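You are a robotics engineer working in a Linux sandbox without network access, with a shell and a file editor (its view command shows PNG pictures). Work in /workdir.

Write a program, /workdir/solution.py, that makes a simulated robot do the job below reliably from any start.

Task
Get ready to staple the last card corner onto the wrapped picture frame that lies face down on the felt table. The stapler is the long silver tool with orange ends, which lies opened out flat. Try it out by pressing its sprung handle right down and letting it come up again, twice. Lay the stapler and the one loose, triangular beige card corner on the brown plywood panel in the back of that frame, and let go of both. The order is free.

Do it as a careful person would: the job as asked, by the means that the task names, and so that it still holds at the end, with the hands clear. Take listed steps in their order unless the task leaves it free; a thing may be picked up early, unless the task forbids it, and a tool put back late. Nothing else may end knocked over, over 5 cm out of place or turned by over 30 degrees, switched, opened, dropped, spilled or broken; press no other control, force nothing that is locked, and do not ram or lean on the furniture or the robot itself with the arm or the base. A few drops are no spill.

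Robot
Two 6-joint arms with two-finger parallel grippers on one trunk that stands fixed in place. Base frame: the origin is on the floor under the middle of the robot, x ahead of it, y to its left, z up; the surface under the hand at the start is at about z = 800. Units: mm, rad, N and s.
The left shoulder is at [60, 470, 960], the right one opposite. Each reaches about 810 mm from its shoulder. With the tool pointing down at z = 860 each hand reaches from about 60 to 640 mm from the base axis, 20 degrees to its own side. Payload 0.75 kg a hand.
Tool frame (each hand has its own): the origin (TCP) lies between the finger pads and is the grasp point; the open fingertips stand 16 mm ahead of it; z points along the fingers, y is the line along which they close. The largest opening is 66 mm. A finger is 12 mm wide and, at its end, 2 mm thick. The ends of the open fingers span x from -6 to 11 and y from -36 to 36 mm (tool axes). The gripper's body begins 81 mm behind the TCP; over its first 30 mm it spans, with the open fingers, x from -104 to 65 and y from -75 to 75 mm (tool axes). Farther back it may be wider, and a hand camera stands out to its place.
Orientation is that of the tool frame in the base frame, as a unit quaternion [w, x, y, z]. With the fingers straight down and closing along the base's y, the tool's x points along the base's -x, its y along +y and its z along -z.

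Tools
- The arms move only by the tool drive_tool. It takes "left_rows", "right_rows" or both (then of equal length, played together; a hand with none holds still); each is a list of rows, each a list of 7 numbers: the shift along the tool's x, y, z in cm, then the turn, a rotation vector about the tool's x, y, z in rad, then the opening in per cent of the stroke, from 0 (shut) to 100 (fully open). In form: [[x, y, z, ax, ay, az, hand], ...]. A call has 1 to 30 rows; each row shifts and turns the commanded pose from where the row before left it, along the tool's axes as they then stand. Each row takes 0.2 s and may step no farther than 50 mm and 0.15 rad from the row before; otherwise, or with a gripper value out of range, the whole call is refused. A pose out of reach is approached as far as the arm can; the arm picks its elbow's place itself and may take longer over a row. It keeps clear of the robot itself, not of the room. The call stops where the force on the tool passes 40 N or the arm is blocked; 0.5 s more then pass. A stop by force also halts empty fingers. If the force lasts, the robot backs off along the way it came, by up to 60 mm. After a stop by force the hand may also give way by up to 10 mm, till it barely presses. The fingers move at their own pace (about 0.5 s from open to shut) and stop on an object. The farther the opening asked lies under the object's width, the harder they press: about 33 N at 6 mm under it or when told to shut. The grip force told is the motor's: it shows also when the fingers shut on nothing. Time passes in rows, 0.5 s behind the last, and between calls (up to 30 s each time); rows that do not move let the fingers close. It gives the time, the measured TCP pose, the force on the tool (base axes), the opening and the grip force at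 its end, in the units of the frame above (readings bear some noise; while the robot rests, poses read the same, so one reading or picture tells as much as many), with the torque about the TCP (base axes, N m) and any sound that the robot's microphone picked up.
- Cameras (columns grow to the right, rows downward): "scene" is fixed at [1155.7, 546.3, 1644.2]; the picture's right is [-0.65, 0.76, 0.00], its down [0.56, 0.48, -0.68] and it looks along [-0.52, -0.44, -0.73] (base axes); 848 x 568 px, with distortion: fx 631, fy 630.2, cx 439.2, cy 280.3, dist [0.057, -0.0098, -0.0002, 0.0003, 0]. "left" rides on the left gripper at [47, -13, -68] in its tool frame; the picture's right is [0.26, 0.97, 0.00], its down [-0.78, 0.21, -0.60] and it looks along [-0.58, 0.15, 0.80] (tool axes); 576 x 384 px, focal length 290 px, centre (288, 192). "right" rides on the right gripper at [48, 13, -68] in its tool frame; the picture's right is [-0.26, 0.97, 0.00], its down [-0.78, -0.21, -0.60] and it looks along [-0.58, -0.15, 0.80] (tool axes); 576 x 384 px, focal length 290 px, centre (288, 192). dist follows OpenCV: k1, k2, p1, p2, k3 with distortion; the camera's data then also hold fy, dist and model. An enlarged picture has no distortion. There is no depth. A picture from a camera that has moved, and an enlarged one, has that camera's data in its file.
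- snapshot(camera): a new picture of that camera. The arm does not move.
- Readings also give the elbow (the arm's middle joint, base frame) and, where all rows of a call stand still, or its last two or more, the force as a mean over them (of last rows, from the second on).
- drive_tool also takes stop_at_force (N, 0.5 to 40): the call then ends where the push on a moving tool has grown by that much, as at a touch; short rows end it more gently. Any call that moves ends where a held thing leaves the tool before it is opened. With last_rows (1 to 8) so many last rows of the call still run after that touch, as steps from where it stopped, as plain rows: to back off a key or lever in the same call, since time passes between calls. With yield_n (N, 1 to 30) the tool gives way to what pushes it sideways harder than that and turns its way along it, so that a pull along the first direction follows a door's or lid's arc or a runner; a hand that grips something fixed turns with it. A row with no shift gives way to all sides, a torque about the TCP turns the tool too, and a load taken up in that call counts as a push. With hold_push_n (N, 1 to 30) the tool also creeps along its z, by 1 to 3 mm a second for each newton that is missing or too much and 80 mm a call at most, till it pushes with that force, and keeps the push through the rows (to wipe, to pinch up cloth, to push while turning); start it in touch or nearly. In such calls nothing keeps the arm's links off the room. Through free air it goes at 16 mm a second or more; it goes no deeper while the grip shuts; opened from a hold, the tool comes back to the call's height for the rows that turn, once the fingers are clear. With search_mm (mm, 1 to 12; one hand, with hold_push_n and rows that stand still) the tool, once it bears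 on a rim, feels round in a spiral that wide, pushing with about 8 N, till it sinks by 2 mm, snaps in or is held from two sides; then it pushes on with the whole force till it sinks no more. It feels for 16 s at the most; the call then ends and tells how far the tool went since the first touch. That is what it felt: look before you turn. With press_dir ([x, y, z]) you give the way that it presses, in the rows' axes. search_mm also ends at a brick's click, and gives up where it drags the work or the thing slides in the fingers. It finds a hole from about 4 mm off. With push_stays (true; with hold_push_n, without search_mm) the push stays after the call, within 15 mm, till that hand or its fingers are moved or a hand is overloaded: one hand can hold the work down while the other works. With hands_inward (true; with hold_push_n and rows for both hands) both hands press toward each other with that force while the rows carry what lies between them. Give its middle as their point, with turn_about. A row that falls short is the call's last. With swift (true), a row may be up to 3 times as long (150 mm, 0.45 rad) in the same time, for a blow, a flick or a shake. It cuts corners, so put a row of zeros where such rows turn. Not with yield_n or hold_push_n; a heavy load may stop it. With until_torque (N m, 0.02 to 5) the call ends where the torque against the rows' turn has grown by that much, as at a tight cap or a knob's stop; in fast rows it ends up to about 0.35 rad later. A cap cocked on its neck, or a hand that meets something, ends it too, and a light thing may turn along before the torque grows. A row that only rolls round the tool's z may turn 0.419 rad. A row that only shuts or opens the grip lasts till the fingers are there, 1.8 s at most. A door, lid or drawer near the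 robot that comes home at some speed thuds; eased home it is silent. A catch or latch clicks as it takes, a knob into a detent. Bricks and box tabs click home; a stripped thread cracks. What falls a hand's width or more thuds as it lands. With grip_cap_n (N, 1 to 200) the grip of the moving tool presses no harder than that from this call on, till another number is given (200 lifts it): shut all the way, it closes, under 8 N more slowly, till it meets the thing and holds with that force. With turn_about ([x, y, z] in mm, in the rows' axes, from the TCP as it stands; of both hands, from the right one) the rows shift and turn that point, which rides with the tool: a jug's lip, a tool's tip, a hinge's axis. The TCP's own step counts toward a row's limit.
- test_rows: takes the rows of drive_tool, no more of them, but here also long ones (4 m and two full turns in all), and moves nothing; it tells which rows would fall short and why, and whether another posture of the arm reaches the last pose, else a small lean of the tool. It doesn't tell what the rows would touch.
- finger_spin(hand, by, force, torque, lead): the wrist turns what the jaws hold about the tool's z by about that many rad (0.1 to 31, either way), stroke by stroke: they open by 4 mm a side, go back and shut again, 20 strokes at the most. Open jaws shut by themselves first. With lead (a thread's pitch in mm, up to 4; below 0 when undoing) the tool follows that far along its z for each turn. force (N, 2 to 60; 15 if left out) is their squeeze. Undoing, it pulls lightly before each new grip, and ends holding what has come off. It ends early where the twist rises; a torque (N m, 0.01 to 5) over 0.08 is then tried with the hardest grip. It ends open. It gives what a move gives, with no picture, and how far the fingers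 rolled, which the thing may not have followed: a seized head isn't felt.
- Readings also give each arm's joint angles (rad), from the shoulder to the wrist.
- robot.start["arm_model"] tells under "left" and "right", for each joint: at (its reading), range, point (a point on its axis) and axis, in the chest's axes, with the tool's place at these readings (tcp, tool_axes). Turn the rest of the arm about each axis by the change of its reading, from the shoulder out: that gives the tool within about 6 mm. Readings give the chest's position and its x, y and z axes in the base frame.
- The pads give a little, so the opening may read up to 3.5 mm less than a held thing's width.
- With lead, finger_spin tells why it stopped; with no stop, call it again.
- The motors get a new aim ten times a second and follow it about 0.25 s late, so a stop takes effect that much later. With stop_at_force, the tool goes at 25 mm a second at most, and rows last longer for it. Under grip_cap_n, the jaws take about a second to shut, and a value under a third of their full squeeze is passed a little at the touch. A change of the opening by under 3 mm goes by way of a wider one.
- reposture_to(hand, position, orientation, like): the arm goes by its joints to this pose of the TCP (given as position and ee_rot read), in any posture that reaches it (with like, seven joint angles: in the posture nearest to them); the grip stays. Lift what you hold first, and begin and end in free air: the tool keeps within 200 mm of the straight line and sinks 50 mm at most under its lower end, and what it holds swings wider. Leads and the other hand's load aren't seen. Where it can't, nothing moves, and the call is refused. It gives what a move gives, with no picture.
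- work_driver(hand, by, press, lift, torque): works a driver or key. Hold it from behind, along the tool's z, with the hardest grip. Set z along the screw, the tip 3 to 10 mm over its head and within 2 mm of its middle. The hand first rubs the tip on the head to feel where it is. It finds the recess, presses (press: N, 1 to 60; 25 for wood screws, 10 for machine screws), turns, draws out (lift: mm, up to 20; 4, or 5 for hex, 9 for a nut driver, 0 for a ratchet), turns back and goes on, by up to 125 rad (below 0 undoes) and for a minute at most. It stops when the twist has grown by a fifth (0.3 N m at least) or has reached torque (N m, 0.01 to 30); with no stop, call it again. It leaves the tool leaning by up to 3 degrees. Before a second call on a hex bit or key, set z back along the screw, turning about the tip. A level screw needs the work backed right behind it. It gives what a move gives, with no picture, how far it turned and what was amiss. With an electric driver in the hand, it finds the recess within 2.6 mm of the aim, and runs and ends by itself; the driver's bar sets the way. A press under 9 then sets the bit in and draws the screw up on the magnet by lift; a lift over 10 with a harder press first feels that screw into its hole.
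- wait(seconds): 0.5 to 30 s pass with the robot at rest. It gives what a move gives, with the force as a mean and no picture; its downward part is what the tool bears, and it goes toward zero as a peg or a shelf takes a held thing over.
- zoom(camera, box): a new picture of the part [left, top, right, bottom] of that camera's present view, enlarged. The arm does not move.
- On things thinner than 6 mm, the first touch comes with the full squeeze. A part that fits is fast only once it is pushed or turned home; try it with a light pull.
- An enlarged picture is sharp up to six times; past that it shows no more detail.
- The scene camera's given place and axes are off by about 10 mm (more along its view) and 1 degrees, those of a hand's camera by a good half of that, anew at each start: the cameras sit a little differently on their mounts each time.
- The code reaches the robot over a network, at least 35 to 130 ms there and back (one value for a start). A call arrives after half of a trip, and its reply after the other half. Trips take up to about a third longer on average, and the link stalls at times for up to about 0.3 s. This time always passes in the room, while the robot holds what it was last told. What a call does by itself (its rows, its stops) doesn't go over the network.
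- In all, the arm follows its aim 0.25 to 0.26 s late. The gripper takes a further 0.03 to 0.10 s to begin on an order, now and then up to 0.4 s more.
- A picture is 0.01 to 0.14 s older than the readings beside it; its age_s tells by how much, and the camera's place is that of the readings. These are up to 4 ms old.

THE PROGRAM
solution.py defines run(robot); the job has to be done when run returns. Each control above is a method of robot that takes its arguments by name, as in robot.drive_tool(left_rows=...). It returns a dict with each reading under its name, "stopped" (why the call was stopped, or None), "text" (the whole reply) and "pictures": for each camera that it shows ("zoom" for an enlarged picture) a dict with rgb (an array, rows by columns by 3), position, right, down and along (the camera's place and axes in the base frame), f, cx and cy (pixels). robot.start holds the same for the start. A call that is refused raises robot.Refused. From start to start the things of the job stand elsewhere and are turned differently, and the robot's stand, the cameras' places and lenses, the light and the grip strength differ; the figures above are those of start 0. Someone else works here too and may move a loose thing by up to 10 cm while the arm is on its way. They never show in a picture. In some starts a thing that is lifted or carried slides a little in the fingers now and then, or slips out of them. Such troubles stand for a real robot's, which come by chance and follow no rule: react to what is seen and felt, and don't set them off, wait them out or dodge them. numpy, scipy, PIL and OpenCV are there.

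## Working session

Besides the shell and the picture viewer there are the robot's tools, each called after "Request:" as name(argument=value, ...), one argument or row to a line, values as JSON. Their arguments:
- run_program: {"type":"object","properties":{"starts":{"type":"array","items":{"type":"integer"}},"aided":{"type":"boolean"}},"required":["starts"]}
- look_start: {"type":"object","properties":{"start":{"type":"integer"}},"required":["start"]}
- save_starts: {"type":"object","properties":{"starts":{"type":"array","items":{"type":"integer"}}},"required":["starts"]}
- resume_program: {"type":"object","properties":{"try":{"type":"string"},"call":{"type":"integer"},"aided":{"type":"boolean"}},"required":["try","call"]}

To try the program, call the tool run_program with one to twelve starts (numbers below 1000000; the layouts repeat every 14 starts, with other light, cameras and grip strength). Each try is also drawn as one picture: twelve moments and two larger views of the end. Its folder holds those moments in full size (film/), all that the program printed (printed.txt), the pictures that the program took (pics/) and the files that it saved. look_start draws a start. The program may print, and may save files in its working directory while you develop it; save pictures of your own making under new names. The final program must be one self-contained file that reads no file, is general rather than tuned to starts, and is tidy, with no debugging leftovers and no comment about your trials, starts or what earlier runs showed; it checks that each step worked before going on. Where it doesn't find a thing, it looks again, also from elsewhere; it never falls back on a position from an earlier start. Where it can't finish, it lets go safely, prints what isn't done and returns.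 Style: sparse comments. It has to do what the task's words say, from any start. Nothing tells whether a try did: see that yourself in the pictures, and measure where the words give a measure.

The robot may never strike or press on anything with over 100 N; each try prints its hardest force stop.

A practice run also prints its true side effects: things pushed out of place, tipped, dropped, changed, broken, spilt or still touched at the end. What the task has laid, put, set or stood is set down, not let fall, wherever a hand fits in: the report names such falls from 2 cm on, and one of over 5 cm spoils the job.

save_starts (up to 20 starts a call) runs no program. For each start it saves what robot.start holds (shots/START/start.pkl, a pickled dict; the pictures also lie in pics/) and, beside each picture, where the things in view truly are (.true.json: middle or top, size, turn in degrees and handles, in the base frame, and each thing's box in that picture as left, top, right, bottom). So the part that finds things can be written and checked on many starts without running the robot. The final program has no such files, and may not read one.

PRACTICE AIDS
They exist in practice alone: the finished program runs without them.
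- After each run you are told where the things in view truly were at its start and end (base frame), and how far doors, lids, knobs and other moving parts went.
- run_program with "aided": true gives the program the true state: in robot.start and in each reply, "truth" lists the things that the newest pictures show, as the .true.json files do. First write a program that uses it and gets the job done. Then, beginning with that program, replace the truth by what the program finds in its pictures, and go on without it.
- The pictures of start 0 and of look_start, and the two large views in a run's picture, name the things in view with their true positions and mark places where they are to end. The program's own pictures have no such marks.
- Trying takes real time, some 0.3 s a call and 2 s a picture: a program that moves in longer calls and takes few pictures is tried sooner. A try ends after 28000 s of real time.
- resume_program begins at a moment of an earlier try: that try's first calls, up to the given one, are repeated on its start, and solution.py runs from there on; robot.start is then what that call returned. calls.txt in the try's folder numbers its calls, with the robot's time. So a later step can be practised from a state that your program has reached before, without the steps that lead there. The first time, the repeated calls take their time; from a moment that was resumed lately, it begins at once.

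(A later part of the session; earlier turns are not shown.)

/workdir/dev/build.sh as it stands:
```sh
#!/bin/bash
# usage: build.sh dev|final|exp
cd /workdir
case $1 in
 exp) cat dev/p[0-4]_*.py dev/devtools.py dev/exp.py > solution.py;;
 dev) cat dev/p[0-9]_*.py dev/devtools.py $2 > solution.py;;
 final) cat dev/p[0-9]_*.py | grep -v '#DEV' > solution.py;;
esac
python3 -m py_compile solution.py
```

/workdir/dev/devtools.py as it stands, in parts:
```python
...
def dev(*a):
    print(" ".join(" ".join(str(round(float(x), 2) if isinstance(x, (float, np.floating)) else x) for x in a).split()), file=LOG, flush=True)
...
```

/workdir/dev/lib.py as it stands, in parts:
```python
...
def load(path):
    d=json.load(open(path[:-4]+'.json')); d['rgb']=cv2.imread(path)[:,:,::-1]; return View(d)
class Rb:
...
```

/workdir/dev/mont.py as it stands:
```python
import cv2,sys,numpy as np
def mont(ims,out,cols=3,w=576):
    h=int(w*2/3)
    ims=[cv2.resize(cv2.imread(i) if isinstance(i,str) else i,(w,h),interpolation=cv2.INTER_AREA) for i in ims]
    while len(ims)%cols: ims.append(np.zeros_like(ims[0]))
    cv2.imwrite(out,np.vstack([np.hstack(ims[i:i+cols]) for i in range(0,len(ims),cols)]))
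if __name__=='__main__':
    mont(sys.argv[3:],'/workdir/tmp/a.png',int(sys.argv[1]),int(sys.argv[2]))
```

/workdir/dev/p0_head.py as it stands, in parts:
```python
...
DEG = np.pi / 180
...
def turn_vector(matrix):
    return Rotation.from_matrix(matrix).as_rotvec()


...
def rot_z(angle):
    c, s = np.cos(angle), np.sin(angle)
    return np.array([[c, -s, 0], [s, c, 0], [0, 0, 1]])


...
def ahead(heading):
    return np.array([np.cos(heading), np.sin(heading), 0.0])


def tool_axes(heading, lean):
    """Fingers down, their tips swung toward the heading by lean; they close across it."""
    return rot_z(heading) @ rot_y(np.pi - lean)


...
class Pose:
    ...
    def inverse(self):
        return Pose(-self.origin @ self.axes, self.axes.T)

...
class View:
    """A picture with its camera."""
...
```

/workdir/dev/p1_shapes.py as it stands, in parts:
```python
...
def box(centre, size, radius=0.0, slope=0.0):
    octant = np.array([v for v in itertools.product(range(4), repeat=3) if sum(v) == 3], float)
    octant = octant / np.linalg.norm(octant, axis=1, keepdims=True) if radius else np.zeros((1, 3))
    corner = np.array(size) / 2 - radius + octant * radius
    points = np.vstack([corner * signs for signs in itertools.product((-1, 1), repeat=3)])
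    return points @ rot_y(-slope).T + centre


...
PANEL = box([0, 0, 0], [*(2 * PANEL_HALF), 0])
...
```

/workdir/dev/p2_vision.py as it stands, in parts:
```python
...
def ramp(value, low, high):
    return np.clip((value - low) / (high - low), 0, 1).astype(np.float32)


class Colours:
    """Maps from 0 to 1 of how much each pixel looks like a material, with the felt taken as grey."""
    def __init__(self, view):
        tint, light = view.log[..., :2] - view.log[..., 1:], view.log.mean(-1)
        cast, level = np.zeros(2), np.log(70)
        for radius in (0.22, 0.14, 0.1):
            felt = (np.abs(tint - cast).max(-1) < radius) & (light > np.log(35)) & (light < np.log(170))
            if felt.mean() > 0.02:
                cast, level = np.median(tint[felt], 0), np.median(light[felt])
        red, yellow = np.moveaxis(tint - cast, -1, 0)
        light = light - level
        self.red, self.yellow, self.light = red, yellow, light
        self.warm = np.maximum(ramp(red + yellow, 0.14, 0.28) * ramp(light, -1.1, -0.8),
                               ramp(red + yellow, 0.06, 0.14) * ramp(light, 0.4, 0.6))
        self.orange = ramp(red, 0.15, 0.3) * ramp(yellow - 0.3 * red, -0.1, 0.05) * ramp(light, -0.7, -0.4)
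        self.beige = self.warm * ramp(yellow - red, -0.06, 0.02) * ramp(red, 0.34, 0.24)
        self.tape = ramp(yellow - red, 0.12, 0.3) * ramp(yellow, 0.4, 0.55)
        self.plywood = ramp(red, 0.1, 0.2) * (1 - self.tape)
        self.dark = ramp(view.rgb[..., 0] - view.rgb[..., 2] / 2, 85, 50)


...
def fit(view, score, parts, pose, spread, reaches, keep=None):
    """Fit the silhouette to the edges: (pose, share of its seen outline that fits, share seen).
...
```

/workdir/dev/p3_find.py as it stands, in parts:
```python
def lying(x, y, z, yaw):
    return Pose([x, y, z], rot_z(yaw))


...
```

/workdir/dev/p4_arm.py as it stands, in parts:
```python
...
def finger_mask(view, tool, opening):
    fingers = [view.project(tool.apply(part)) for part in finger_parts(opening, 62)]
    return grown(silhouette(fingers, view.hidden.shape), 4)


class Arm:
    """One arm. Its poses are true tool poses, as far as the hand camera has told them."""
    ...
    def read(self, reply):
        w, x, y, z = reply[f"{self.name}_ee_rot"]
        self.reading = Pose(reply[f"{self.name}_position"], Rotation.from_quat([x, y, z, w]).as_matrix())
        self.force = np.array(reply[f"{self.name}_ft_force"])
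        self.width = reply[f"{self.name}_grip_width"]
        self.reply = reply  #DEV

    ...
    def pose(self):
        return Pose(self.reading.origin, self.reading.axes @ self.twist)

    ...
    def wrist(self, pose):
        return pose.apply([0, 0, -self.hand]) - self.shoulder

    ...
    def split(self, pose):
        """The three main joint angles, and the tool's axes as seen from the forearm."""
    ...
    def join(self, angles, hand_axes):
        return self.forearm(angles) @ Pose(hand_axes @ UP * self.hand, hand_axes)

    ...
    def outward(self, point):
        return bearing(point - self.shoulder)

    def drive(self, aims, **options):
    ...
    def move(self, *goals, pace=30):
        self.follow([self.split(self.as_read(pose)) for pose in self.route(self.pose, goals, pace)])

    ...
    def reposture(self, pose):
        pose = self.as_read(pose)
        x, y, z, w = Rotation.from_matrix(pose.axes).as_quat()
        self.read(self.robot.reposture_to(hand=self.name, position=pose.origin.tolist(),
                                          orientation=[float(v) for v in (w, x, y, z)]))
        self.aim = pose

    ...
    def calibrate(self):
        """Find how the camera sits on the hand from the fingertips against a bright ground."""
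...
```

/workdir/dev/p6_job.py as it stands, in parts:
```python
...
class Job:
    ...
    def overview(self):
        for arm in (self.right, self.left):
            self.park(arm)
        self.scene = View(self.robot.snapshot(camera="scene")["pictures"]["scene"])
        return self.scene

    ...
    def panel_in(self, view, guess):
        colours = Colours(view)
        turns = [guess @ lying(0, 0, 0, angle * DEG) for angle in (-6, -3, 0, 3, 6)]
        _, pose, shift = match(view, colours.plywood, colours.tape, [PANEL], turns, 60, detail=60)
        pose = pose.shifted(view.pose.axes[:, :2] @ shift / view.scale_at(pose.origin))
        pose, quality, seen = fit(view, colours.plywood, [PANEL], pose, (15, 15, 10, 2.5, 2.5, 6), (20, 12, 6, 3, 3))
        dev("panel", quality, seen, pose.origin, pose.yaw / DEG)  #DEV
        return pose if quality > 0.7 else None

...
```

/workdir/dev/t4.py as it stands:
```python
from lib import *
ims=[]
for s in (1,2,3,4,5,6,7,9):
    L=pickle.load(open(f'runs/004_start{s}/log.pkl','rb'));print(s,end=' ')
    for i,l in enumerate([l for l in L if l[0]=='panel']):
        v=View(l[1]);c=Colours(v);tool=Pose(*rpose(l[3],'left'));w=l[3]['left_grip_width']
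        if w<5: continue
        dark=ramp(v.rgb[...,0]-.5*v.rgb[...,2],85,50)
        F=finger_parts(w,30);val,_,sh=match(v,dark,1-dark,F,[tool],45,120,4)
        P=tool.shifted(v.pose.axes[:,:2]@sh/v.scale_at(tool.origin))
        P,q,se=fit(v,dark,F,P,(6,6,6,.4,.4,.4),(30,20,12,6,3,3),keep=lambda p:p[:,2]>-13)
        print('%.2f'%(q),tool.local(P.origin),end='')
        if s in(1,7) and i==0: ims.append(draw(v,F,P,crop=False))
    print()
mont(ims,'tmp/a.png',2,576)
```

View /workdir/tmp/a.png

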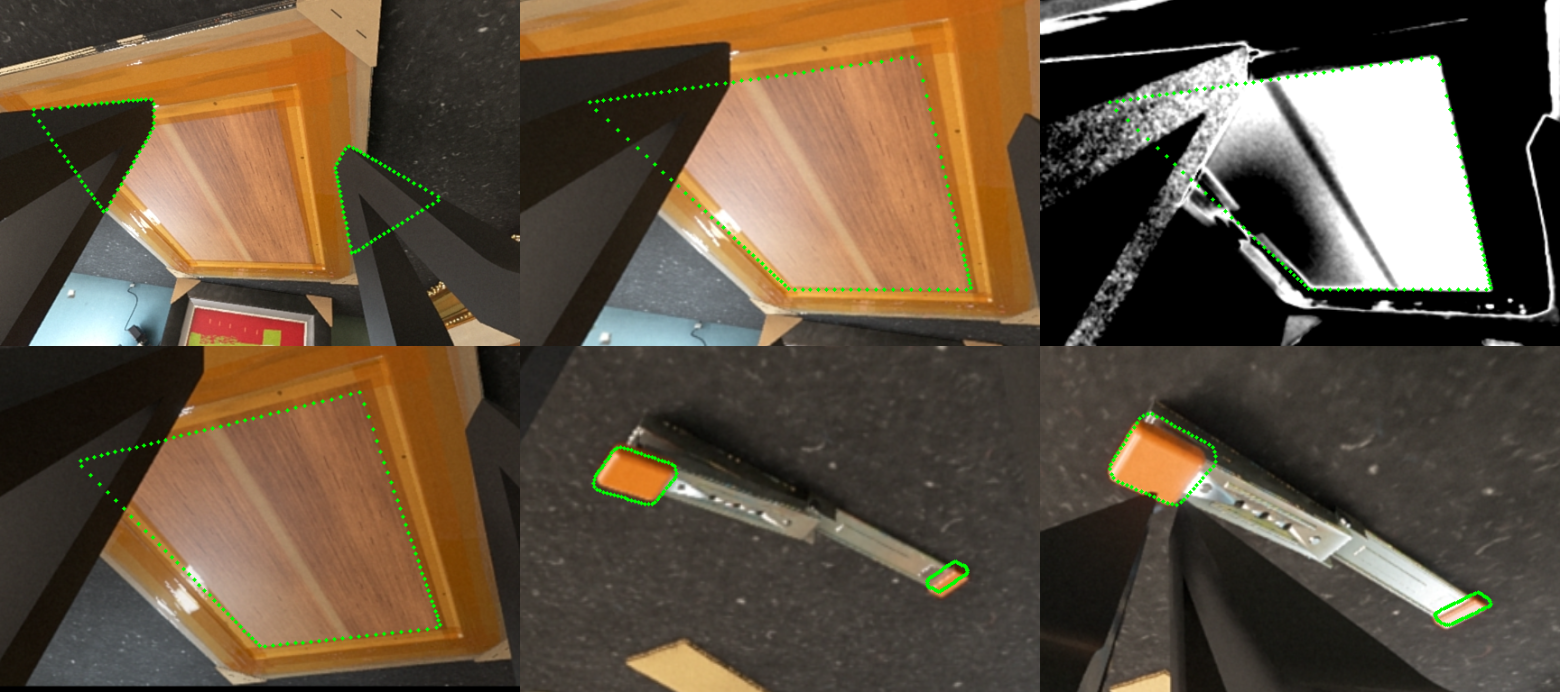

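```bash
cd /workdir; ls runs/004_start1/pics/*left.png | head -8 | tr '\n' ' '; grep -n "panel\|PANEL" dev/t4.py | head -8; python3 - <<'EOF'
import pickle
L=pickle.load(open('/workdir/runs/004_start1/log.pkl','rb'))
print([(i,l[0]) for i,l in enumerate(L)])
EOF
```

```text
runs/004_start1/pics/000_left.png runs/004_start1/pics/004_left.png runs/004_start1/pics/007_left.png runs/004_start1/pics/009_left.png runs/004_start1/pics/012_left.png runs/004_start1/pics/017_left.png runs/004_start1/pics/019_left.png runs/004_start1/pics/022_left.png 5:    for i,l in enumerate([l for l in L if l[0]=='panel']):
[(0, 'truth'), (1, 'go'), (2, 'panel'), (3, 'panelz'), (4, 'go'), (5, 'panel'), (6, 'go'), (7, 'panel'), (8, 'go'), (9, 'panel'), (10, 'zs'), (11, 'zc'), (12, 'scene'), (13, 'go'), (14, 'panel'), (15, 'go'), (16, 'st'), (17, 'go'), (18, 'st'), (19, 'go'), (20, 'cap'), (21, 'go'), (22, 'card'), (23, 'go'), (24, 'card')]
```

```bash
cd /workdir; cat > dev/t8.py <<'EOF'
from lib import *
fs=['/workdir/runs/008_start0/pics/005_left.png','/workdir/runs/008_start7/pics/005_left.png']+[f'/workdir/runs/004_start{s}/pics/004_left.png' for s in (1,2,4,6)]
ims=[]
for k in range(3):
  for f in fs:
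    v=load(f); c=Colours(v)
    ims.append([v.rgb[...,::-1].astype(np.uint8),cv2.applyColorMap((ramp(c.yellow-c.red,-.1,.5)*255).astype(np.uint8),cv2.COLORMAP_JET),cv2.applyColorMap((ramp(c.red,-.1,.5)*255).astype(np.uint8),cv2.COLORMAP_JET)][k][40:360,60:460])
mont(ims,'/workdir/tmp/a.png',6,270)
EOF
cd dev; python3 t8.py; cd ..; grep -n "" runs/008_start7/calls.txt | sed -n 60,75p | cut -c1-60 >/dev/null; ls runs/008_start7/pics/*left.png | sed -n 14,30p | xargs -n1 basename | tr '\n' ' '; cp tmp/a.png tmp/b.png;  python3 dev/mont.py 4 400 $(ls runs/008_start7/pics/*left.png | sed -n 17,28p)
```

```text
082_left.png 088_left.png 091_left.png 102_left.png 105_left.png 108_left.png 114_left.png 119_left.png 130_left.png 133_left.png 136_left.png 138_left.png 145_left.png 150_left.png 159_left.png 169_left.png 171_left.png Traceback (most recent call last):
  File "/workdir/dev/t8.py", line 6, in <module>
    v=load(f); c=Colours(v)
  File "/workdir/dev/lib.py", line 17, in load
    d=json.load(open(path[:-4]+'.json')); d['rgb']=cv2.imread(path)[:,:,::-1]; return View(d)
                ~~~~^^^^^^^^^^^^^^^^^^^
FileNotFoundError: [Errno 2] No such file or directory: '/workdir/runs/004_start2/pics/004_left.json'
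```

View /workdir/tmp/b.png

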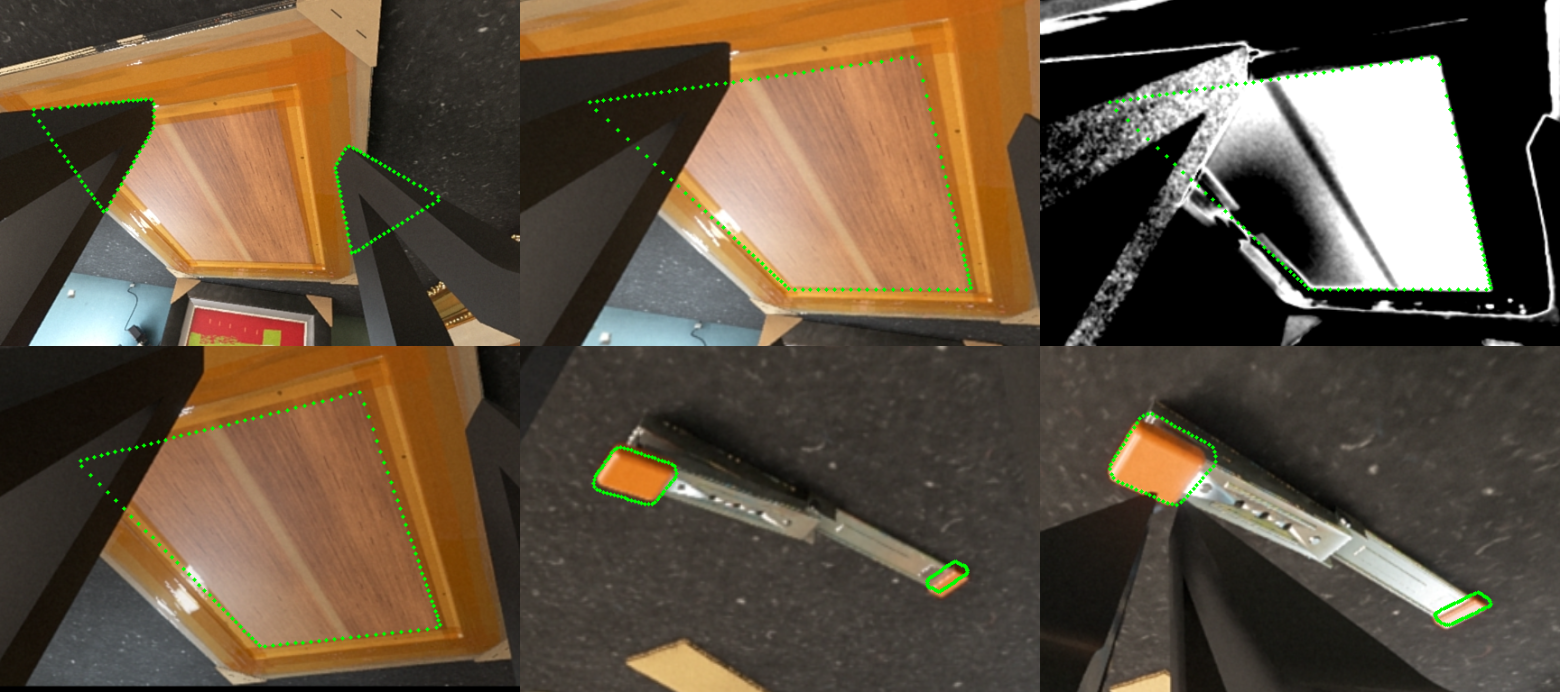

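View /workdir/tmp/a.png

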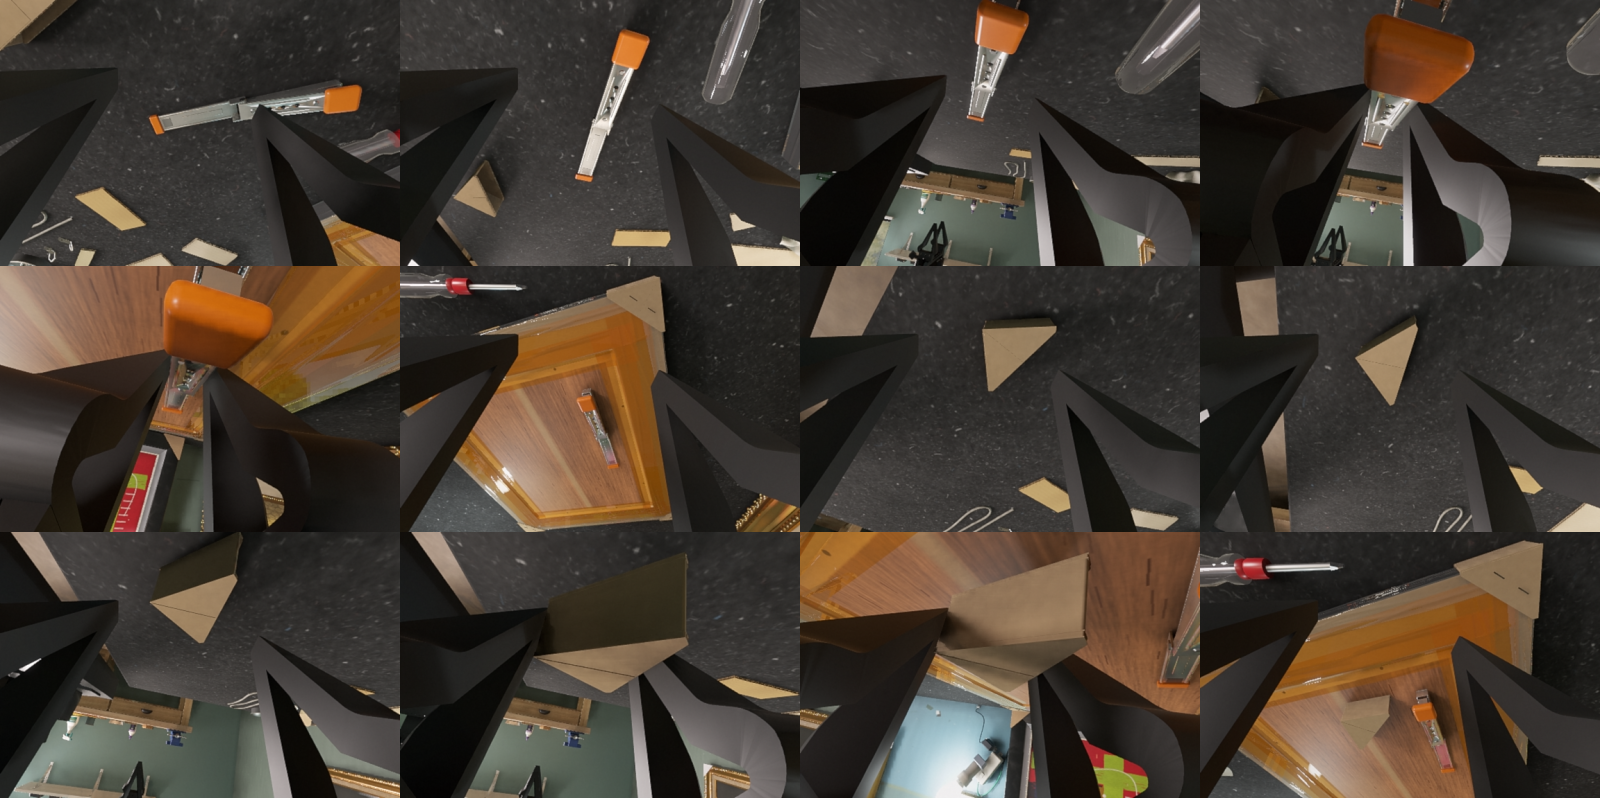

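```bash
cd /workdir; sed -i "s#+\[f'/workdir/runs/004_start{s}/pics/004_left.png' for s in (1,2,4,6)\]#+[sorted(glob.glob(f'/workdir/runs/004_start{s}/pics/*left.png'))[1] for s in (1,2,4)]+[sorted(glob.glob('/workdir/runs/008_start7/pics/*left.png'))[27]]#" dev/t8.py; cd dev; python3 t8.py
```

```text
(no output)
```

View /workdir/tmp/a.png

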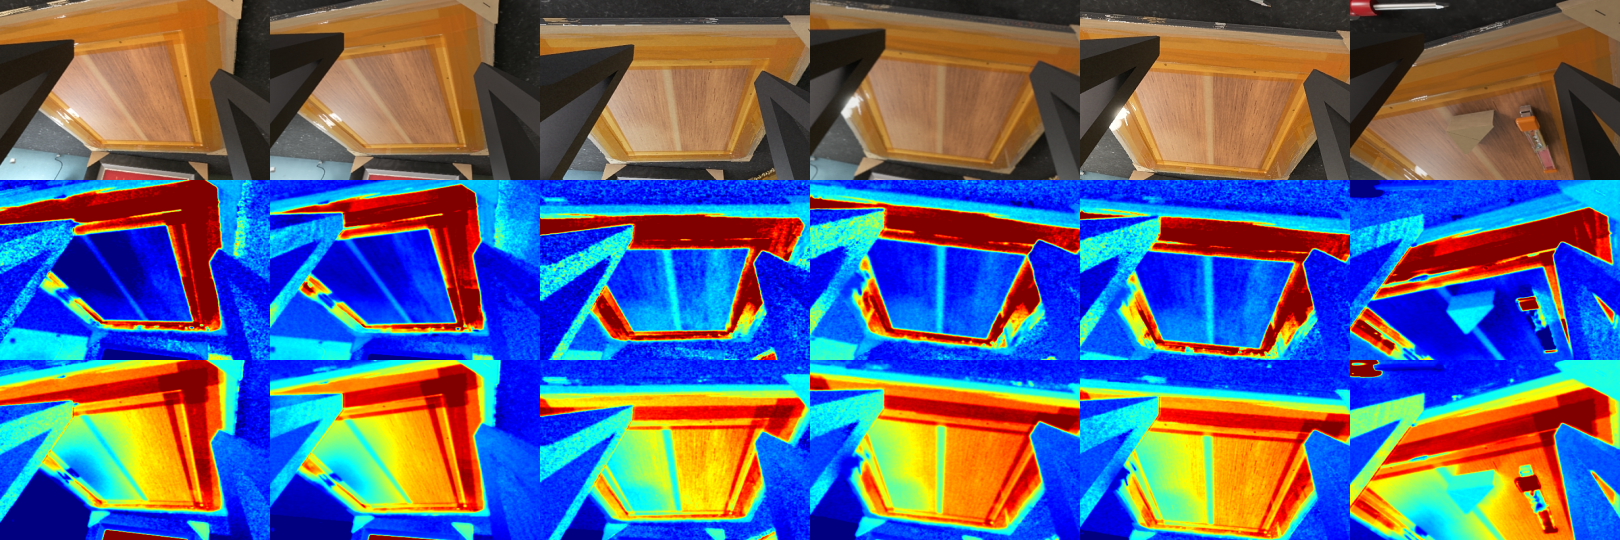

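```bash
cd /workdir; python3 - <<'EOF'
s=open('dev/p2_vision.py').read()
s=s.replace('''        self.dark =''','''        self.untaped = ramp(yellow - red, 0.4, -0.02)
        self.dark =''')
open('dev/p2_vision.py','w').write(s)
s=open('dev/p6_job.py').read()
s=s.replace("fit(view, colours.plywood, [PANEL]","fit(view, colours.untaped, [PANEL]")
open('dev/p6_job.py','w').write(s)
EOF
cat > dev/exp.py <<'EOF'


def run(robot):
    L, R = Arm(robot, "left"), Arm(robot, "right")
    log = []
    R.reposture(Pose([330, -470, 1000], tool_axes(0, 0)))
    P = lying(860, 285, 821, 17 * DEG)
    for p, h, lean in (((600, 230, 980), 5, 5), ((600, 250, 1010), 0, 5), ((630, 280, 1000), -10, 5), ((560, 200, 960), 8, 25), ((650, 480, 1000), -55, 0), ((540, 100, 1000), 25, 0), ((640, 520, 1000), -80, 0), ((600, 170, 1000), 50, 0)):
        L.move(Pose(p, tool_axes(h * DEG, lean * DEG)))
        r = robot.snapshot(camera="left"); log.append((r["pictures"]["left"], L.reading.origin, L.reading.axes))
    pickle.dump(log, open("log.pkl", "wb"))
    ax = tool_axes(-15 * DEG, 37 * DEG)
    at = lambda r, z=900: Pose([*(L.shoulder + (r + 120) * ahead(-15 * DEG))[:2], z], ax)
    for r in (550, 565, 575, 583, 590):
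        out = []
        try:
            L.move(at(r))
            a, hx = L.split(L.reading)
            for s2, s3 in ((1, 1), (0, 0), (1, 0), (0, 1)):
                L.drive([L.join(a + np.array([0, L.LEAD[s2, 1], L.LEAD[s3, 2]]) * L.load(a) + .012 * np.array([0, 2 * s2 - 1, 2 * s3 - 1]), hx)] * 3)
                out.append(np.array([L.force @ ahead(-15 * DEG), L.force[2]]).round())
        except Trouble as e: out.append("stop")
        dev("reach", r, np.linalg.norm(L.wrist(L.reading)), *out)
EOF
dev/build.sh exp
```

```text
(no output)
```

Request:
run_program(
  starts=[0,7,3,12],
  aided=true,
)

```text
start 0: the program ran to its end; ended at 70 s after 42 calls; force stops 0; side effects: none; picture: runs/009_start0/film.png
truly, at the start (base frame, mm): stapler handle middle [402.0, -29.0, 822.0], turned to -0.0 degrees (shut 0.0, open 8.0); stapler middle [420.0, -23.0, 805.0], turned -163.0 degrees; frame back top [860.0, 285.0, 821.0], turned -73.0 degrees; card corner middle [358.0, 145.0, 813.0], turned 39.0 degrees; screwdriver shaft middle [578.0, 190.0, 811.0], turned 3.0 degrees; screwdriver middle [579.0, 136.0, 812.0], turned 3.0 degrees; stapler base middle [511.0, 4.0, 802.0], turned to 0.0 degrees (shut 170.0, open 0.0); cardboard strip middle [549.0, -165.0, 801.0], turned -90.0 degrees
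truly, at the end (base frame, mm): stapler handle middle [402.0, -29.0, 822.0], turned to -0.0 degrees (shut 0.0, open 8.0); stapler middle [420.0, -23.0, 805.0], turned -163.0 degrees; frame back top [860.0, 285.0, 821.0], turned -73.0 degrees; card corner middle [358.0, 145.0, 813.0], turned 39.0 degrees; wrapped picture frame middle [860.0, 285.0, 813.0], turned -73.0 degrees; screwdriver shaft middle [578.0, 190.0, 811.0], turned 3.0 degrees; screwdriver middle [579.0, 136.0, 812.0], turned 3.0 degrees; hanging cord middle [522.0, -367.0, 802.0]; wood screw middle [596.0, -448.0, 806.0], turned 25.0 degrees; wood screw middle [602.0, -427.0, 806.0], turned -50.0 degrees; screw tin middle [608.0, -442.0, 807.0], turned -90.0 degrees; wood screw middle [613.0, -430.0, 806.0], turned 102.0 degrees; picture hanger middle [591.0, -357.0, 807.0], turned -15.0 degrees; picture hanger middle [580.0, -299.0, 807.0], turned 30.0 degrees; stapler base middle [511.0, 4.0, 802.0], turned to 0.0 degrees (shut 170.0, open 0.0); cardboard strip middle [720.0, -93.0, 801.0], turned -90.0 degrees
truly, parts that move: stapler handle turns from 0 (shut) to 8 (open) degrees: -0 at the start, -0 to -0 on the way, -0 at the end; stapler base turns from 170 (shut) to 0 (open) degrees: 0 at the start, 0 to 0 on the way, 0 at the end

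start 7: the program ran to its end; ended at 70 s after 42 calls; force stops 0; side effects: none; picture: runs/009_start7/film.png
truly, at the start (base frame, mm): stapler handle middle [481.0, -29.0, 822.0], turned to -0.0 degrees (shut 0.0, open 8.0); stapler middle [465.0, -19.0, 805.0], turned -32.0 degrees; frame back top [860.0, 285.0, 821.0], turned -73.0 degrees; card corner middle [339.0, -34.0, 813.0], turned -44.0 degrees; stapler base middle [384.0, 32.0, 802.0], turned to 0.0 degrees (shut 170.0, open 0.0); cardboard strip middle [549.0, -165.0, 801.0], turned -90.0 degrees; screwdriver middle [579.0, 136.0, 812.0], turned 3.0 degrees; screwdriver shaft middle [578.0, 191.0, 811.0], turned 3.0 degrees; picture hanger middle [580.0, -299.0, 807.0], turned 30.0 degrees; hanging cord middle [522.0, -367.0, 802.0]; cardboard strip middle [720.0, -93.0, 801.0], turned -90.0 degrees
truly, at the end (base frame, mm): stapler handle middle [481.0, -29.0, 822.0], turned to -0.0 degrees (shut 0.0, open 8.0); stapler middle [465.0, -19.0, 805.0], turned -32.0 degrees; frame back top [860.0, 285.0, 821.0], turned -73.0 degrees; card corner middle [339.0, -34.0, 813.0], turned -44.0 degrees; wrapped picture frame middle [860.0, 285.0, 813.0], turned -73.0 degrees; screwdriver shaft middle [578.0, 191.0, 811.0], turned 3.0 degrees; screwdriver middle [579.0, 136.0, 812.0], turned 3.0 degrees; hanging cord middle [522.0, -367.0, 802.0]; wood screw middle [596.0, -448.0, 806.0], turned 25.0 degrees; wood screw middle [602.0, -427.0, 806.0], turned -50.0 degrees; screw tin middle [608.0, -442.0, 807.0], turned -90.0 degrees; wood screw middle [613.0, -430.0, 806.0], turned 102.0 degrees; picture hanger middle [591.0, -357.0, 807.0], turned -15.0 degrees; cardboard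 strip middle [720.0, -93.0, 801.0], turned -90.0 degrees; rag middle [859.0, -96.0, 825.0], its own corners [[839.0, -54.0, 803.0], [950.0, -27.0, 803.0], [924.0, -188.0, 842.0], [809.0, -121.0, 800.0]], 42% lying open; cardboard strip middle [549.0, -165.0, 801.0], turned -90.0 degrees
truly, parts that move: stapler handle turns from 0 (shut) to 8 (open) degrees: -0 at the start, -0 to -0 on the way, -0 at the end; stapler base turns from 170 (shut) to 0 (open) degrees: 0 at the start, 0 to 0 on the way, 0 at the end

start 3: the program ran to its end; ended at 70 s after 42 calls; force stops 0; side effects: none; picture: runs/009_start3/film.png
truly, at the start (base frame, mm): stapler handle middle [408.0, 92.0, 822.0], turned to -0.0 degrees (shut 0.0, open 8.0); stapler middle [422.0, 80.0, 805.0], turned 137.0 degrees; frame back top [860.0, 285.0, 821.0], turned -73.0 degrees; card corner middle [312.0, 29.0, 813.0], turned 170.0 degrees; stapler base middle [491.0, 14.0, 802.0], turned to 0.0 degrees (shut 170.0, open 0.0); cardboard strip middle [549.0, -165.0, 801.0], turned -90.0 degrees; screwdriver middle [579.0, 136.0, 812.0], turned 3.0 degrees; screwdriver shaft middle [578.0, 190.0, 811.0], turned 3.0 degrees; picture hanger middle [580.0, -299.0, 807.0], turned 30.0 degrees; hanging cord middle [522.0, -367.0, 802.0]; cardboard strip middle [720.0, -93.0, 801.0], turned -90.0 degrees; picture hanger middle [591.0, -357.0, 807.0], turned -15.0 degrees
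truly, at the end (base frame, mm): stapler handle middle [408.0, 92.0, 822.0], turned to -0.0 degrees (shut 0.0, open 8.0); stapler middle [422.0, 80.0, 805.0], turned 137.0 degrees; frame back top [860.0, 285.0, 821.0], turned -73.0 degrees; card corner middle [312.0, 29.0, 813.0], turned 170.0 degrees; wrapped picture frame middle [860.0, 285.0, 813.0], turned -73.0 degrees; screwdriver shaft middle [578.0, 190.0, 811.0], turned 3.0 degrees; screwdriver middle [579.0, 136.0, 812.0], turned 3.0 degrees; hanging cord middle [522.0, -367.0, 802.0]; wood screw middle [596.0, -448.0, 806.0], turned 25.0 degrees; wood screw middle [602.0, -427.0, 806.0], turned -50.0 degrees; screw tin middle [608.0, -442.0, 807.0], turned -90.0 degrees; wood screw middle [613.0, -430.0, 806.0], turned 102.0 degrees; picture hanger middle [591.0, -357.0, 807.0], turned -15.0 degrees; wood screw middle [620.0, -460.0, 806.0], turned -179.0 degrees; picture hanger middle [580.0, -299.0, 807.0], turned 30.0 degrees; stapler base middle [491.0, 14.0, 802.0], turned to 0.0 degrees (shut 170.0, open 0.0)
truly, parts that move: stapler handle turns from 0 (shut) to 8 (open) degrees: -0 at the start, -0 to -0 on the way, -0 at the end; stapler base turns from 170 (shut) to 0 (open) degrees: 0 at the start, 0 to 0 on the way, 0 at the end

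start 12: the program ran to its end; ended at 67 s after 42 calls; force stops 0; side effects: none; picture: runs/009_start12/film.png
truly, at the start (base frame, mm): stapler handle middle [366.0, 104.0, 822.0], turned to -0.0 degrees (shut 0.0, open 8.0); stapler middle [376.0, 120.0, 805.0], turned -120.0 degrees; frame back top [860.0, 285.0, 821.0], turned -73.0 degrees; card corner middle [337.0, -12.0, 813.0], turned 166.0 degrees; stapler base middle [423.0, 203.0, 802.0], turned to 0.0 degrees (shut 170.0, open 0.0); cardboard strip middle [549.0, -165.0, 801.0], turned -90.0 degrees; screwdriver shaft middle [578.0, 190.0, 811.0], turned 3.0 degrees; screwdriver middle [579.0, 136.0, 812.0], turned 3.0 degrees; picture hanger middle [580.0, -299.0, 807.0], turned 30.0 degrees; cardboard strip middle [720.0, -93.0, 801.0], turned -90.0 degrees; hanging cord middle [522.0, -367.0, 802.0]; picture hanger middle [591.0, -357.0, 807.0], turned -15.0 degrees
truly, at the end (base frame, mm): stapler handle middle [366.0, 104.0, 822.0], turned to -0.0 degrees (shut 0.0, open 8.0); stapler middle [376.0, 120.0, 805.0], turned -120.0 degrees; frame back top [860.0, 285.0, 821.0], turned -73.0 degrees; card corner middle [337.0, -12.0, 813.0], turned 166.0 degrees; wrapped picture frame middle [860.0, 285.0, 813.0], turned -73.0 degrees; screwdriver shaft middle [578.0, 190.0, 811.0], turned 3.0 degrees; screwdriver middle [579.0, 136.0, 812.0], turned 3.0 degrees; hanging cord middle [522.0, -367.0, 802.0]; wood screw middle [596.0, -448.0, 806.0], turned 25.0 degrees; wood screw middle [602.0, -427.0, 806.0], turned -50.0 degrees; screw tin middle [608.0, -442.0, 807.0], turned -90.0 degrees; wood screw middle [613.0, -430.0, 806.0], turned 102.0 degrees; picture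 hanger middle [591.0, -357.0, 807.0], turned -15.0 degrees; wood screw middle [620.0, -460.0, 806.0], turned -179.0 degrees; stapler base middle [423.0, 203.0, 802.0], turned to 0.0 degrees (shut 170.0, open 0.0); picture hanger middle [580.0, -299.0, 807.0], turned 30.0 degrees
truly, parts that move: stapler handle turns from 0 (shut) to 8 (open) degrees: -0 at the start, -0 to -0 on the way, -0 at the end; stapler base turns from 170 (shut) to 0 (open) degrees: 0 at the start, 0 to 0 on the way, 0 at the end
```

```bash
cd /workdir; grep -h reach runs/009*/dev.txt | cut -c1-120; cat > dev/t9.py <<'EOF'
from lib import *
import lib; lib.dev=lambda *a:None
from scipy.optimize import least_squares
P0=lying(860,285,821,17*DEG); J=Job.__new__(Job)
for s in (0,7,3,12):
    L=Arm(Rb(s),'left'); log=pickle.load(open(f'/workdir/runs/009_start{s}/log.pkl','rb')); D=[]
    for i,(pic,o,a) in enumerate(log):
        L.reading=Pose(o,a)
        def view():
            v=View(pic); v.pose=L.pose@L.mount
            if L.calibrated: v.hidden=finger_mask(v,L.pose,66)
            return v
        L.view=view
        if i==0: L.calibrate()
        v=view(); P=J.panel_in(v,P0)
        if P is None: print(s,i,'fail'); continue
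        P,q,se=fit(v,Colours(v).untaped,[PANEL],P,(30,30,30,6,6,6),(4,3,3))
        T=P0@P.inverse()@L.pose
        print(s,i,round(q,2),round(se,2),'dp',T.origin-o,'tool',turn_vector(a.T@T.axes)/DEG,'radial',rot_z(-L.outward(o))@turn_vector(T.axes@a.T)/DEG)
EOF
cd dev; python3 t9.py
```

```text
reach 550 558.55 [-3. 3.] [ 1. -8.] [-13. 2.] [28. -1.]
reach 565 574.71 [-25. -1.] [10. -5.] [4. 6.] [16. -4.]
reach 575 581.35 [2. 4.] [ 5. -8.] [-17. 1.] [36. -0.]
reach 583 594.52 [-31. -1.] [ 8. -7.] [-6. 4.] [26. -4.]
reach 590 599.69 [-12. 2.] [33. 0.] [-22. 1.] [13. -4.]
reach 550 563.54 [-17. -0.] [ 0. -6.] [-24. -1.] [26. -2.]
reach 565 578.69 [-28. -2.] [-2. -8.] [-7. 3.] [33. 1.]
reach 575 585.44 [-3. 2.] [-1. -7.] [-31. -3.] [31. -0.]
reach 583 593.9 [-1. 4.] [ 1. -8.] [6. 6.] [33. -2.]
reach 590 600.47 [-4. 3.] [31. -1.] [8. 4.] [-4. -6.]
reach 550 558.74 [5. 5.] [ 3. -7.] [-20. 1.] [28. -3.]
reach 565 573.47 [2. 4.] [20. -3.] [-1. 6.] [33. -1.]
reach 575 583.41 [7. 6.] [ 1. -9.] [-9. 2.] [37. -1.]
reach 583 590.98 [2. 5.] [ 9. -6.] [-30. -1.] [40. -1.]
reach 590 598.95 [-24. -1.] [-6. -7.] [5. 5.] [35. -1.]
reach 550 557.43 [6. 5.] [-3. -8.] [-11. 2.] [27. -1.]
reach 565 575.6 [4. 4.] [-0. -9.] [-27. -1.] [34. -0.]
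reach 575 585.38 [-31. -1.] [ 4. -7.] [-26. -1.] [36. -2.]
reach 583 593.33 [-23. -0.] [12. -5.] [-21. 0.] [-2. -9.]
reach 590 601.31 [-0. 4.] [-4. -8.] [-32. -2.] [24. -4.]
0 0 1.0 0.89 dp [-12.5  -1.6   2.5] tool [ 4.9 -0.2 -1.5] radial [-4.3 -2.6  1. ]
0 1 1.0 0.94 dp [-13.2  -1.5   4. ] tool [ 4.8 -0.7 -1.3] radial [-4.3 -2.5  0.8]
0 2 0.97 0.92 dp [-12.2  -0.8   3.9] tool [ 4.3 -1.6 -1.4] radial [-4.1 -2.2  0.9]
0 3 0.99 0.88 dp [-12.2  -4.9   2.2] tool [ 3.6  1.4 -4.1] radial [-4.9 -1.8  2.1]
0 4 1.0 0.8 dp [-9.3  8.7 15.2] tool [-0.  -4.2 -0.7] radial [-3.4 -2.4  0.7]
0 5 0.99 0.9 dp [-14.6  -7.9   3.2] tool [ 4.2  2.7 -1.4] radial [-4.4 -2.5  1.3]
0 6 fail
0 7 1.0 0.47 dp [-14.5  -4.    6.2] tool [ 3.2  4.3 -0.8] radial [-4.8 -2.3  0.9]
7 0 1.0 0.88 dp [-8.1 -3.4  2.5] tool [ 0.8 -0.3 -3.4] radial [-0.9 -0.7  3.3]
7 1 0.97 0.9 dp [-8.7 -2.6  5.2] tool [ 0.7 -0.  -3.3] radial [-1.  -0.4  3.2]
7 2 1.0 0.89 dp [-8.4 -1.4  4.9] tool [ 0.8 -0.4 -3.2] radial [-1.  -0.5  3.1]
7 3 0.98 0.85 dp [-8.9 -3.9  3.3] tool [ 0.8  0.3 -3.9] radial [-2.1 -1.1  3.2]
7 4 0.97 0.82 dp [-7.7  7.1 14.9] tool [ 0.8  0.3 -3.1] radial [-0.2  0.8  3.1]
7 5 0.98 1.0 dp [-7.3 -7.4  0.3] tool [ 0.7 -0.1 -3.7] radial [-0.3 -0.7  3.7]
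7 6 1.0 0.49 dp [-2.9  3.6 -5.6] tool [ 0.5 -1.8 -2.9] radial [-1.8  0.3  2.9]
7 7 1.0 0.48 dp [-8.7 -5.7  4.3] tool [ 0.6  0.2 -3.3] radial [-0.3 -0.5  3.3]
3 0 1.0 0.84 dp [-8.1 -1.5 -0.4] tool [-2.8 -2.  -2.1] radial [ 3.2 -0.5  2.4]
3 1 1.0 0.84 dp [-8.6 -0.8 -0.1] tool [-2.8 -1.8 -2.3] radial [ 3.1 -0.6  2.6]
3 2 1.0 0.83 dp [-8.4 -1.5  1. ] tool [-3.2 -1.  -2.4] radial [ 3.  -0.5  2.7]
3 3 1.0 0.98 dp [-6.6 -7.2  4. ] tool [-2.2 -2.1 -0.9] radial [ 2.5 -0.8  1.7]
3 4 0.99 0.9 dp [-8.2  4.4 10.1] tool [-1.7  2.7 -2.4] radial [3.2 0.1 2.4]
3 5 1.0 0.99 dp [-8.3 -6.6  0.8] tool [-1.8 -3.  -2.9] radial [3.4 0.2 3. ]
3 6 1.0 0.53 dp [-3.6  1.2 -7. ] tool [ 0.1  1.4 -2.2] radial [1.4 0.2 2.2]
3 7 1.0 0.42 dp [-8.7 -2.   0.5] tool [-0.8 -3.4 -2.5] radial [3.6 0.1 2.4]
12 0 1.0 0.91 dp [-12.4  -2.4   1.7] tool [ 2.9 -2.2  0.1] radial [-1.4 -3.3 -0.4]
12 1 1.0 0.91 dp [-12.8  -2.8   2. ] tool [ 2.7 -2.7  0.1] radial [-1.5 -3.5 -0.3]
12 2 1.0 0.89 dp [-11.9  -2.1   4.5] tool [ 2.  -3.4 -0. ] radial [-1.4 -3.7 -0.2]
12 3 0.98 0.94 dp [-12.2  -7.9   3.8] tool [ 2.6 -1.2 -1.1] radial [-1.6 -2.6 -0.1]
12 4 1.0 0.86 dp [-10.    6.6  11.3] tool [-1.3 -2.9  0.3] radial [-1.7 -2.7 -0.4]
12 5 0.99 1.0 dp [-13.2  -9.7   2. ] tool [ 3.2 -0.3 -0.1] radial [-1.3 -3.   0. ]
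12 6 fail
12 7 1.0 0.52 dp [-12.5  -7.3   4.5] tool [2.8 0.7 0.2] radial [-1.2 -2.7 -0.2]
```

```bash
cd /workdir; cat > dev/t9.py <<'EOF'
from lib import *
import lib; lib.dev=lambda *a:None
P0=lying(860,285,821,17*DEG); J=Job.__new__(Job); D={}
for s in (0,7,3,12):
    L=Arm(Rb(s),'left'); log=pickle.load(open(f'/workdir/runs/009_start{s}/log.pkl','rb')); D[s]=[]
    for i,(pic,o,a) in enumerate(log[:6]):
        L.reading=Pose(o,a)
        def view():
            v=View(pic); v.pose=L.pose@L.mount
            if L.calibrated: v.hidden=finger_mask(v,L.pose,66)
            return v
        L.view=view
        if i==0: L.calibrate()
        v=view(); P=J.panel_in(v,P0); D[s].append((v,Colours(v).untaped,P,L.pose,L.outward(o)))
for hx,hy in [(170,120),(168,118),(166,116),(165,115),(164,114),(162,112),(160,110),(166,114),(163,115),(168,115)]:
    B=box([0,0,0],[2*hx,2*hy,0]); M=[];S=[]
    for s in D:
        E=[]
        for v,sc,P,tool,out in D[s]:
            P,q,se=fit(v,sc,[B],P,(30,30,30,6,6,6),(10,6,3,3))
            T=P0@P.inverse()@tool
            E.append([*(T.origin-tool.origin),*(rot_z(-out)@turn_vector(T.axes@tool.axes.T)/DEG)])
        M.append(np.mean(E,0)[:3]);S.append(np.std(E,0))
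    print(hx,hy,np.mean(S,0).round(2).tolist(),*M)
EOF
cd dev; python3 t9.py
```

```text
170 120 [0.96, 4.65, 3.98, 0.36, 0.41, 0.3] [-12.3  -1.3   5.2] [-8.2 -1.9  5.1] [-8.  -2.2  2.5] [-12.1  -3.1   4.2]
168 118 [0.94, 2.78, 5.04, 0.38, 0.45, 0.3] [-7.5 -1.4  1. ] [-3.4 -1.9  0.7] [-3.3 -1.7 -1.6] [-7.3 -2.7  0.1]
166 116 [1.35, 1.48, 6.09, 0.43, 0.51, 0.32] [-2.6 -1.4 -3.2] [ 1.3 -1.7 -3.4] [ 1.4 -1.3 -5.6] [-2.4 -2.4 -4.1]
165 115 [1.7, 1.55, 6.68, 0.46, 0.55, 0.33] [-0.2 -1.4 -5.2] [ 3.6 -1.5 -5.6] [ 3.8 -0.9 -7.8] [-0.  -2.1 -6.3]
164 114 [2.08, 2.18, 7.27, 0.48, 0.59, 0.34] [ 2.2 -1.4 -7.3] [ 6.1 -1.4 -7.8] [ 6.1 -0.6 -9.9] [ 2.4 -1.9 -8.4]
162 112 [2.87, 4.01, 8.45, 0.54, 0.7, 0.39] [  7.1  -1.4 -11.6] [ 10.7  -0.8 -12.4] [ 10.9  -0.  -14.2] [  7.2  -1.6 -12.7]
160 110 [3.71, 5.96, 9.61, 0.59, 0.81, 0.44] [ 11.9  -1.2 -15.9] [ 15.4  -0.3 -16.9] [ 15.6   0.3 -18.3] [ 12.1  -1.5 -16.8]
166 114 [2.68, 2.75, 9.97, 0.58, 0.83, 0.46] [-0.2 -1.9 -8.4] [ 3.4 -1.2 -9. ] [  3.8  -0.7 -11.1] [-0.  -2.5 -9.4]
163 115 [1.29, 1.32, 4.06, 0.37, 0.41, 0.3] [ 2.2 -0.5 -4.6] [ 6.1 -0.9 -5. ] [ 6.2 -1.  -6.7] [ 2.5 -2.  -5.3]
168 115 [2.65, 2.93, 10.84, 0.6, 0.91, 0.5] [-3.8 -2.2 -7. ] [-0.2 -1.2 -7.8] [ 0.2 -0.9 -9.6] [-3.6 -3.  -8. ]
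```

```bash
cd /workdir/dev; sed -i 's/for hx,hy in \[.*\]:/for hx,hy in [(a,b) for b in (115,116,117,118,120) for a in (b+44,b+46,b+47)]:/' t9.py; python3 t9.py; cat > t10.py <<'EOF'
from lib import *
log=pickle.load(open('/workdir/runs/009_start7/log.pkl','rb'))
ims=[cv2.resize(np.array(log[i][0]['rgb'])[y:y+130,x:x+195,::-1],None,fx=4,fy=4,interpolation=cv2.INTER_CUBIC) for i,x,y in ((2,200,50),(4,180,60))]
mont(ims,'/workdir/tmp/a.png',2,700)
EOF
python3 t10.py
```

```text
159 115 [1.17, 1.86, 1.68, 0.36, 0.36, 0.33] [ 7.   1.6 -3.9] [10.6  2.1 -4.1] [11.2  0.1 -5.2] [ 7.5 -0.5 -4.4]
161 115 [1.07, 1.35, 1.84, 0.34, 0.35, 0.31] [ 4.7  0.2 -4.2] [ 8.4  0.4 -4.3] [ 8.7 -0.7 -5.8] [ 5.  -1.5 -4.7]
162 115 [1.13, 1.26, 2.88, 0.35, 0.37, 0.3] [ 3.4 -0.1 -4.3] [ 7.2 -0.3 -4.6] [ 7.5 -0.7 -6.4] [ 3.8 -1.9 -4.9]
160 116 [1.16, 1.47, 1.86, 0.34, 0.36, 0.33] [ 4.6  1.7 -1.9] [ 8.2  2.2 -2.2] [ 8.8  0.1 -3.2] [ 5.1 -0.5 -2.4]
162 116 [0.96, 1.02, 1.39, 0.34, 0.35, 0.31] [ 2.3  0.3 -2.2] [ 5.9  0.5 -2.4] [ 6.4 -0.8 -3.8] [ 2.6 -1.6 -2.7]
163 116 [0.97, 1.0, 2.38, 0.34, 0.36, 0.3] [ 1.  -0.2 -2.4] [ 4.8 -0.2 -2.5] [ 5.1 -1.  -4.3] [ 1.4 -2.  -2.9]
161 117 [1.33, 1.77, 2.22, 0.36, 0.36, 0.34] [2.2 1.8 0.2] [5.8 2.4 0.1] [ 6.4  0.  -1.2] [ 2.7 -0.5 -0.3]
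163 117 [1.01, 1.5, 1.03, 0.35, 0.35, 0.31] [-0.2  0.5 -0.1] [ 3.5  0.6 -0.2] [ 4.  -0.9 -1.8] [ 0.2 -1.6 -0.7]
164 117 [0.9, 1.52, 1.92, 0.34, 0.35, 0.3] [-1.4 -0.1 -0.4] [ 2.4 -0.1 -0.3] [ 2.8 -1.1 -2.3] [-1.1 -2.  -0.8]
162 118 [1.54, 2.41, 2.53, 0.35, 0.36, 0.35] [-0.2  1.9  2.3] [3.4 2.4 2.1] [ 4.1 -0.   0.8] [ 0.3 -0.5  1.8]
164 118 [1.12, 2.31, 0.81, 0.35, 0.35, 0.32] [-2.6  0.5  1.9] [1.1 0.9 1.9] [ 1.7 -0.9  0.2] [-2.2 -1.6  1.3]
165 118 [0.96, 2.33, 1.42, 0.34, 0.35, 0.31] [-3.8 -0.1  1.7] [-0.  -0.   1.7] [ 0.4 -1.4 -0.1] [-3.5 -2.   1.2]
164 120 [2.2, 4.22, 3.43, 0.37, 0.36, 0.36] [-5.   2.1  6.5] [-1.3  2.6  6.3] [-0.6 -0.2  4.7] [-4.5 -0.5  5.9]
166 120 [1.62, 4.24, 1.15, 0.34, 0.36, 0.33] [-7.4  0.7  6. ] [-3.7  1.1  5.9] [-3.1 -1.1  4.1] [-7.1 -1.6  5.4]
167 120 [1.39, 4.32, 0.71, 0.34, 0.35, 0.31] [-8.6  0.   5.8] [-4.9  0.2  5.9] [-4.3 -1.5  3.9] [-8.4 -2.1  5.2]
```

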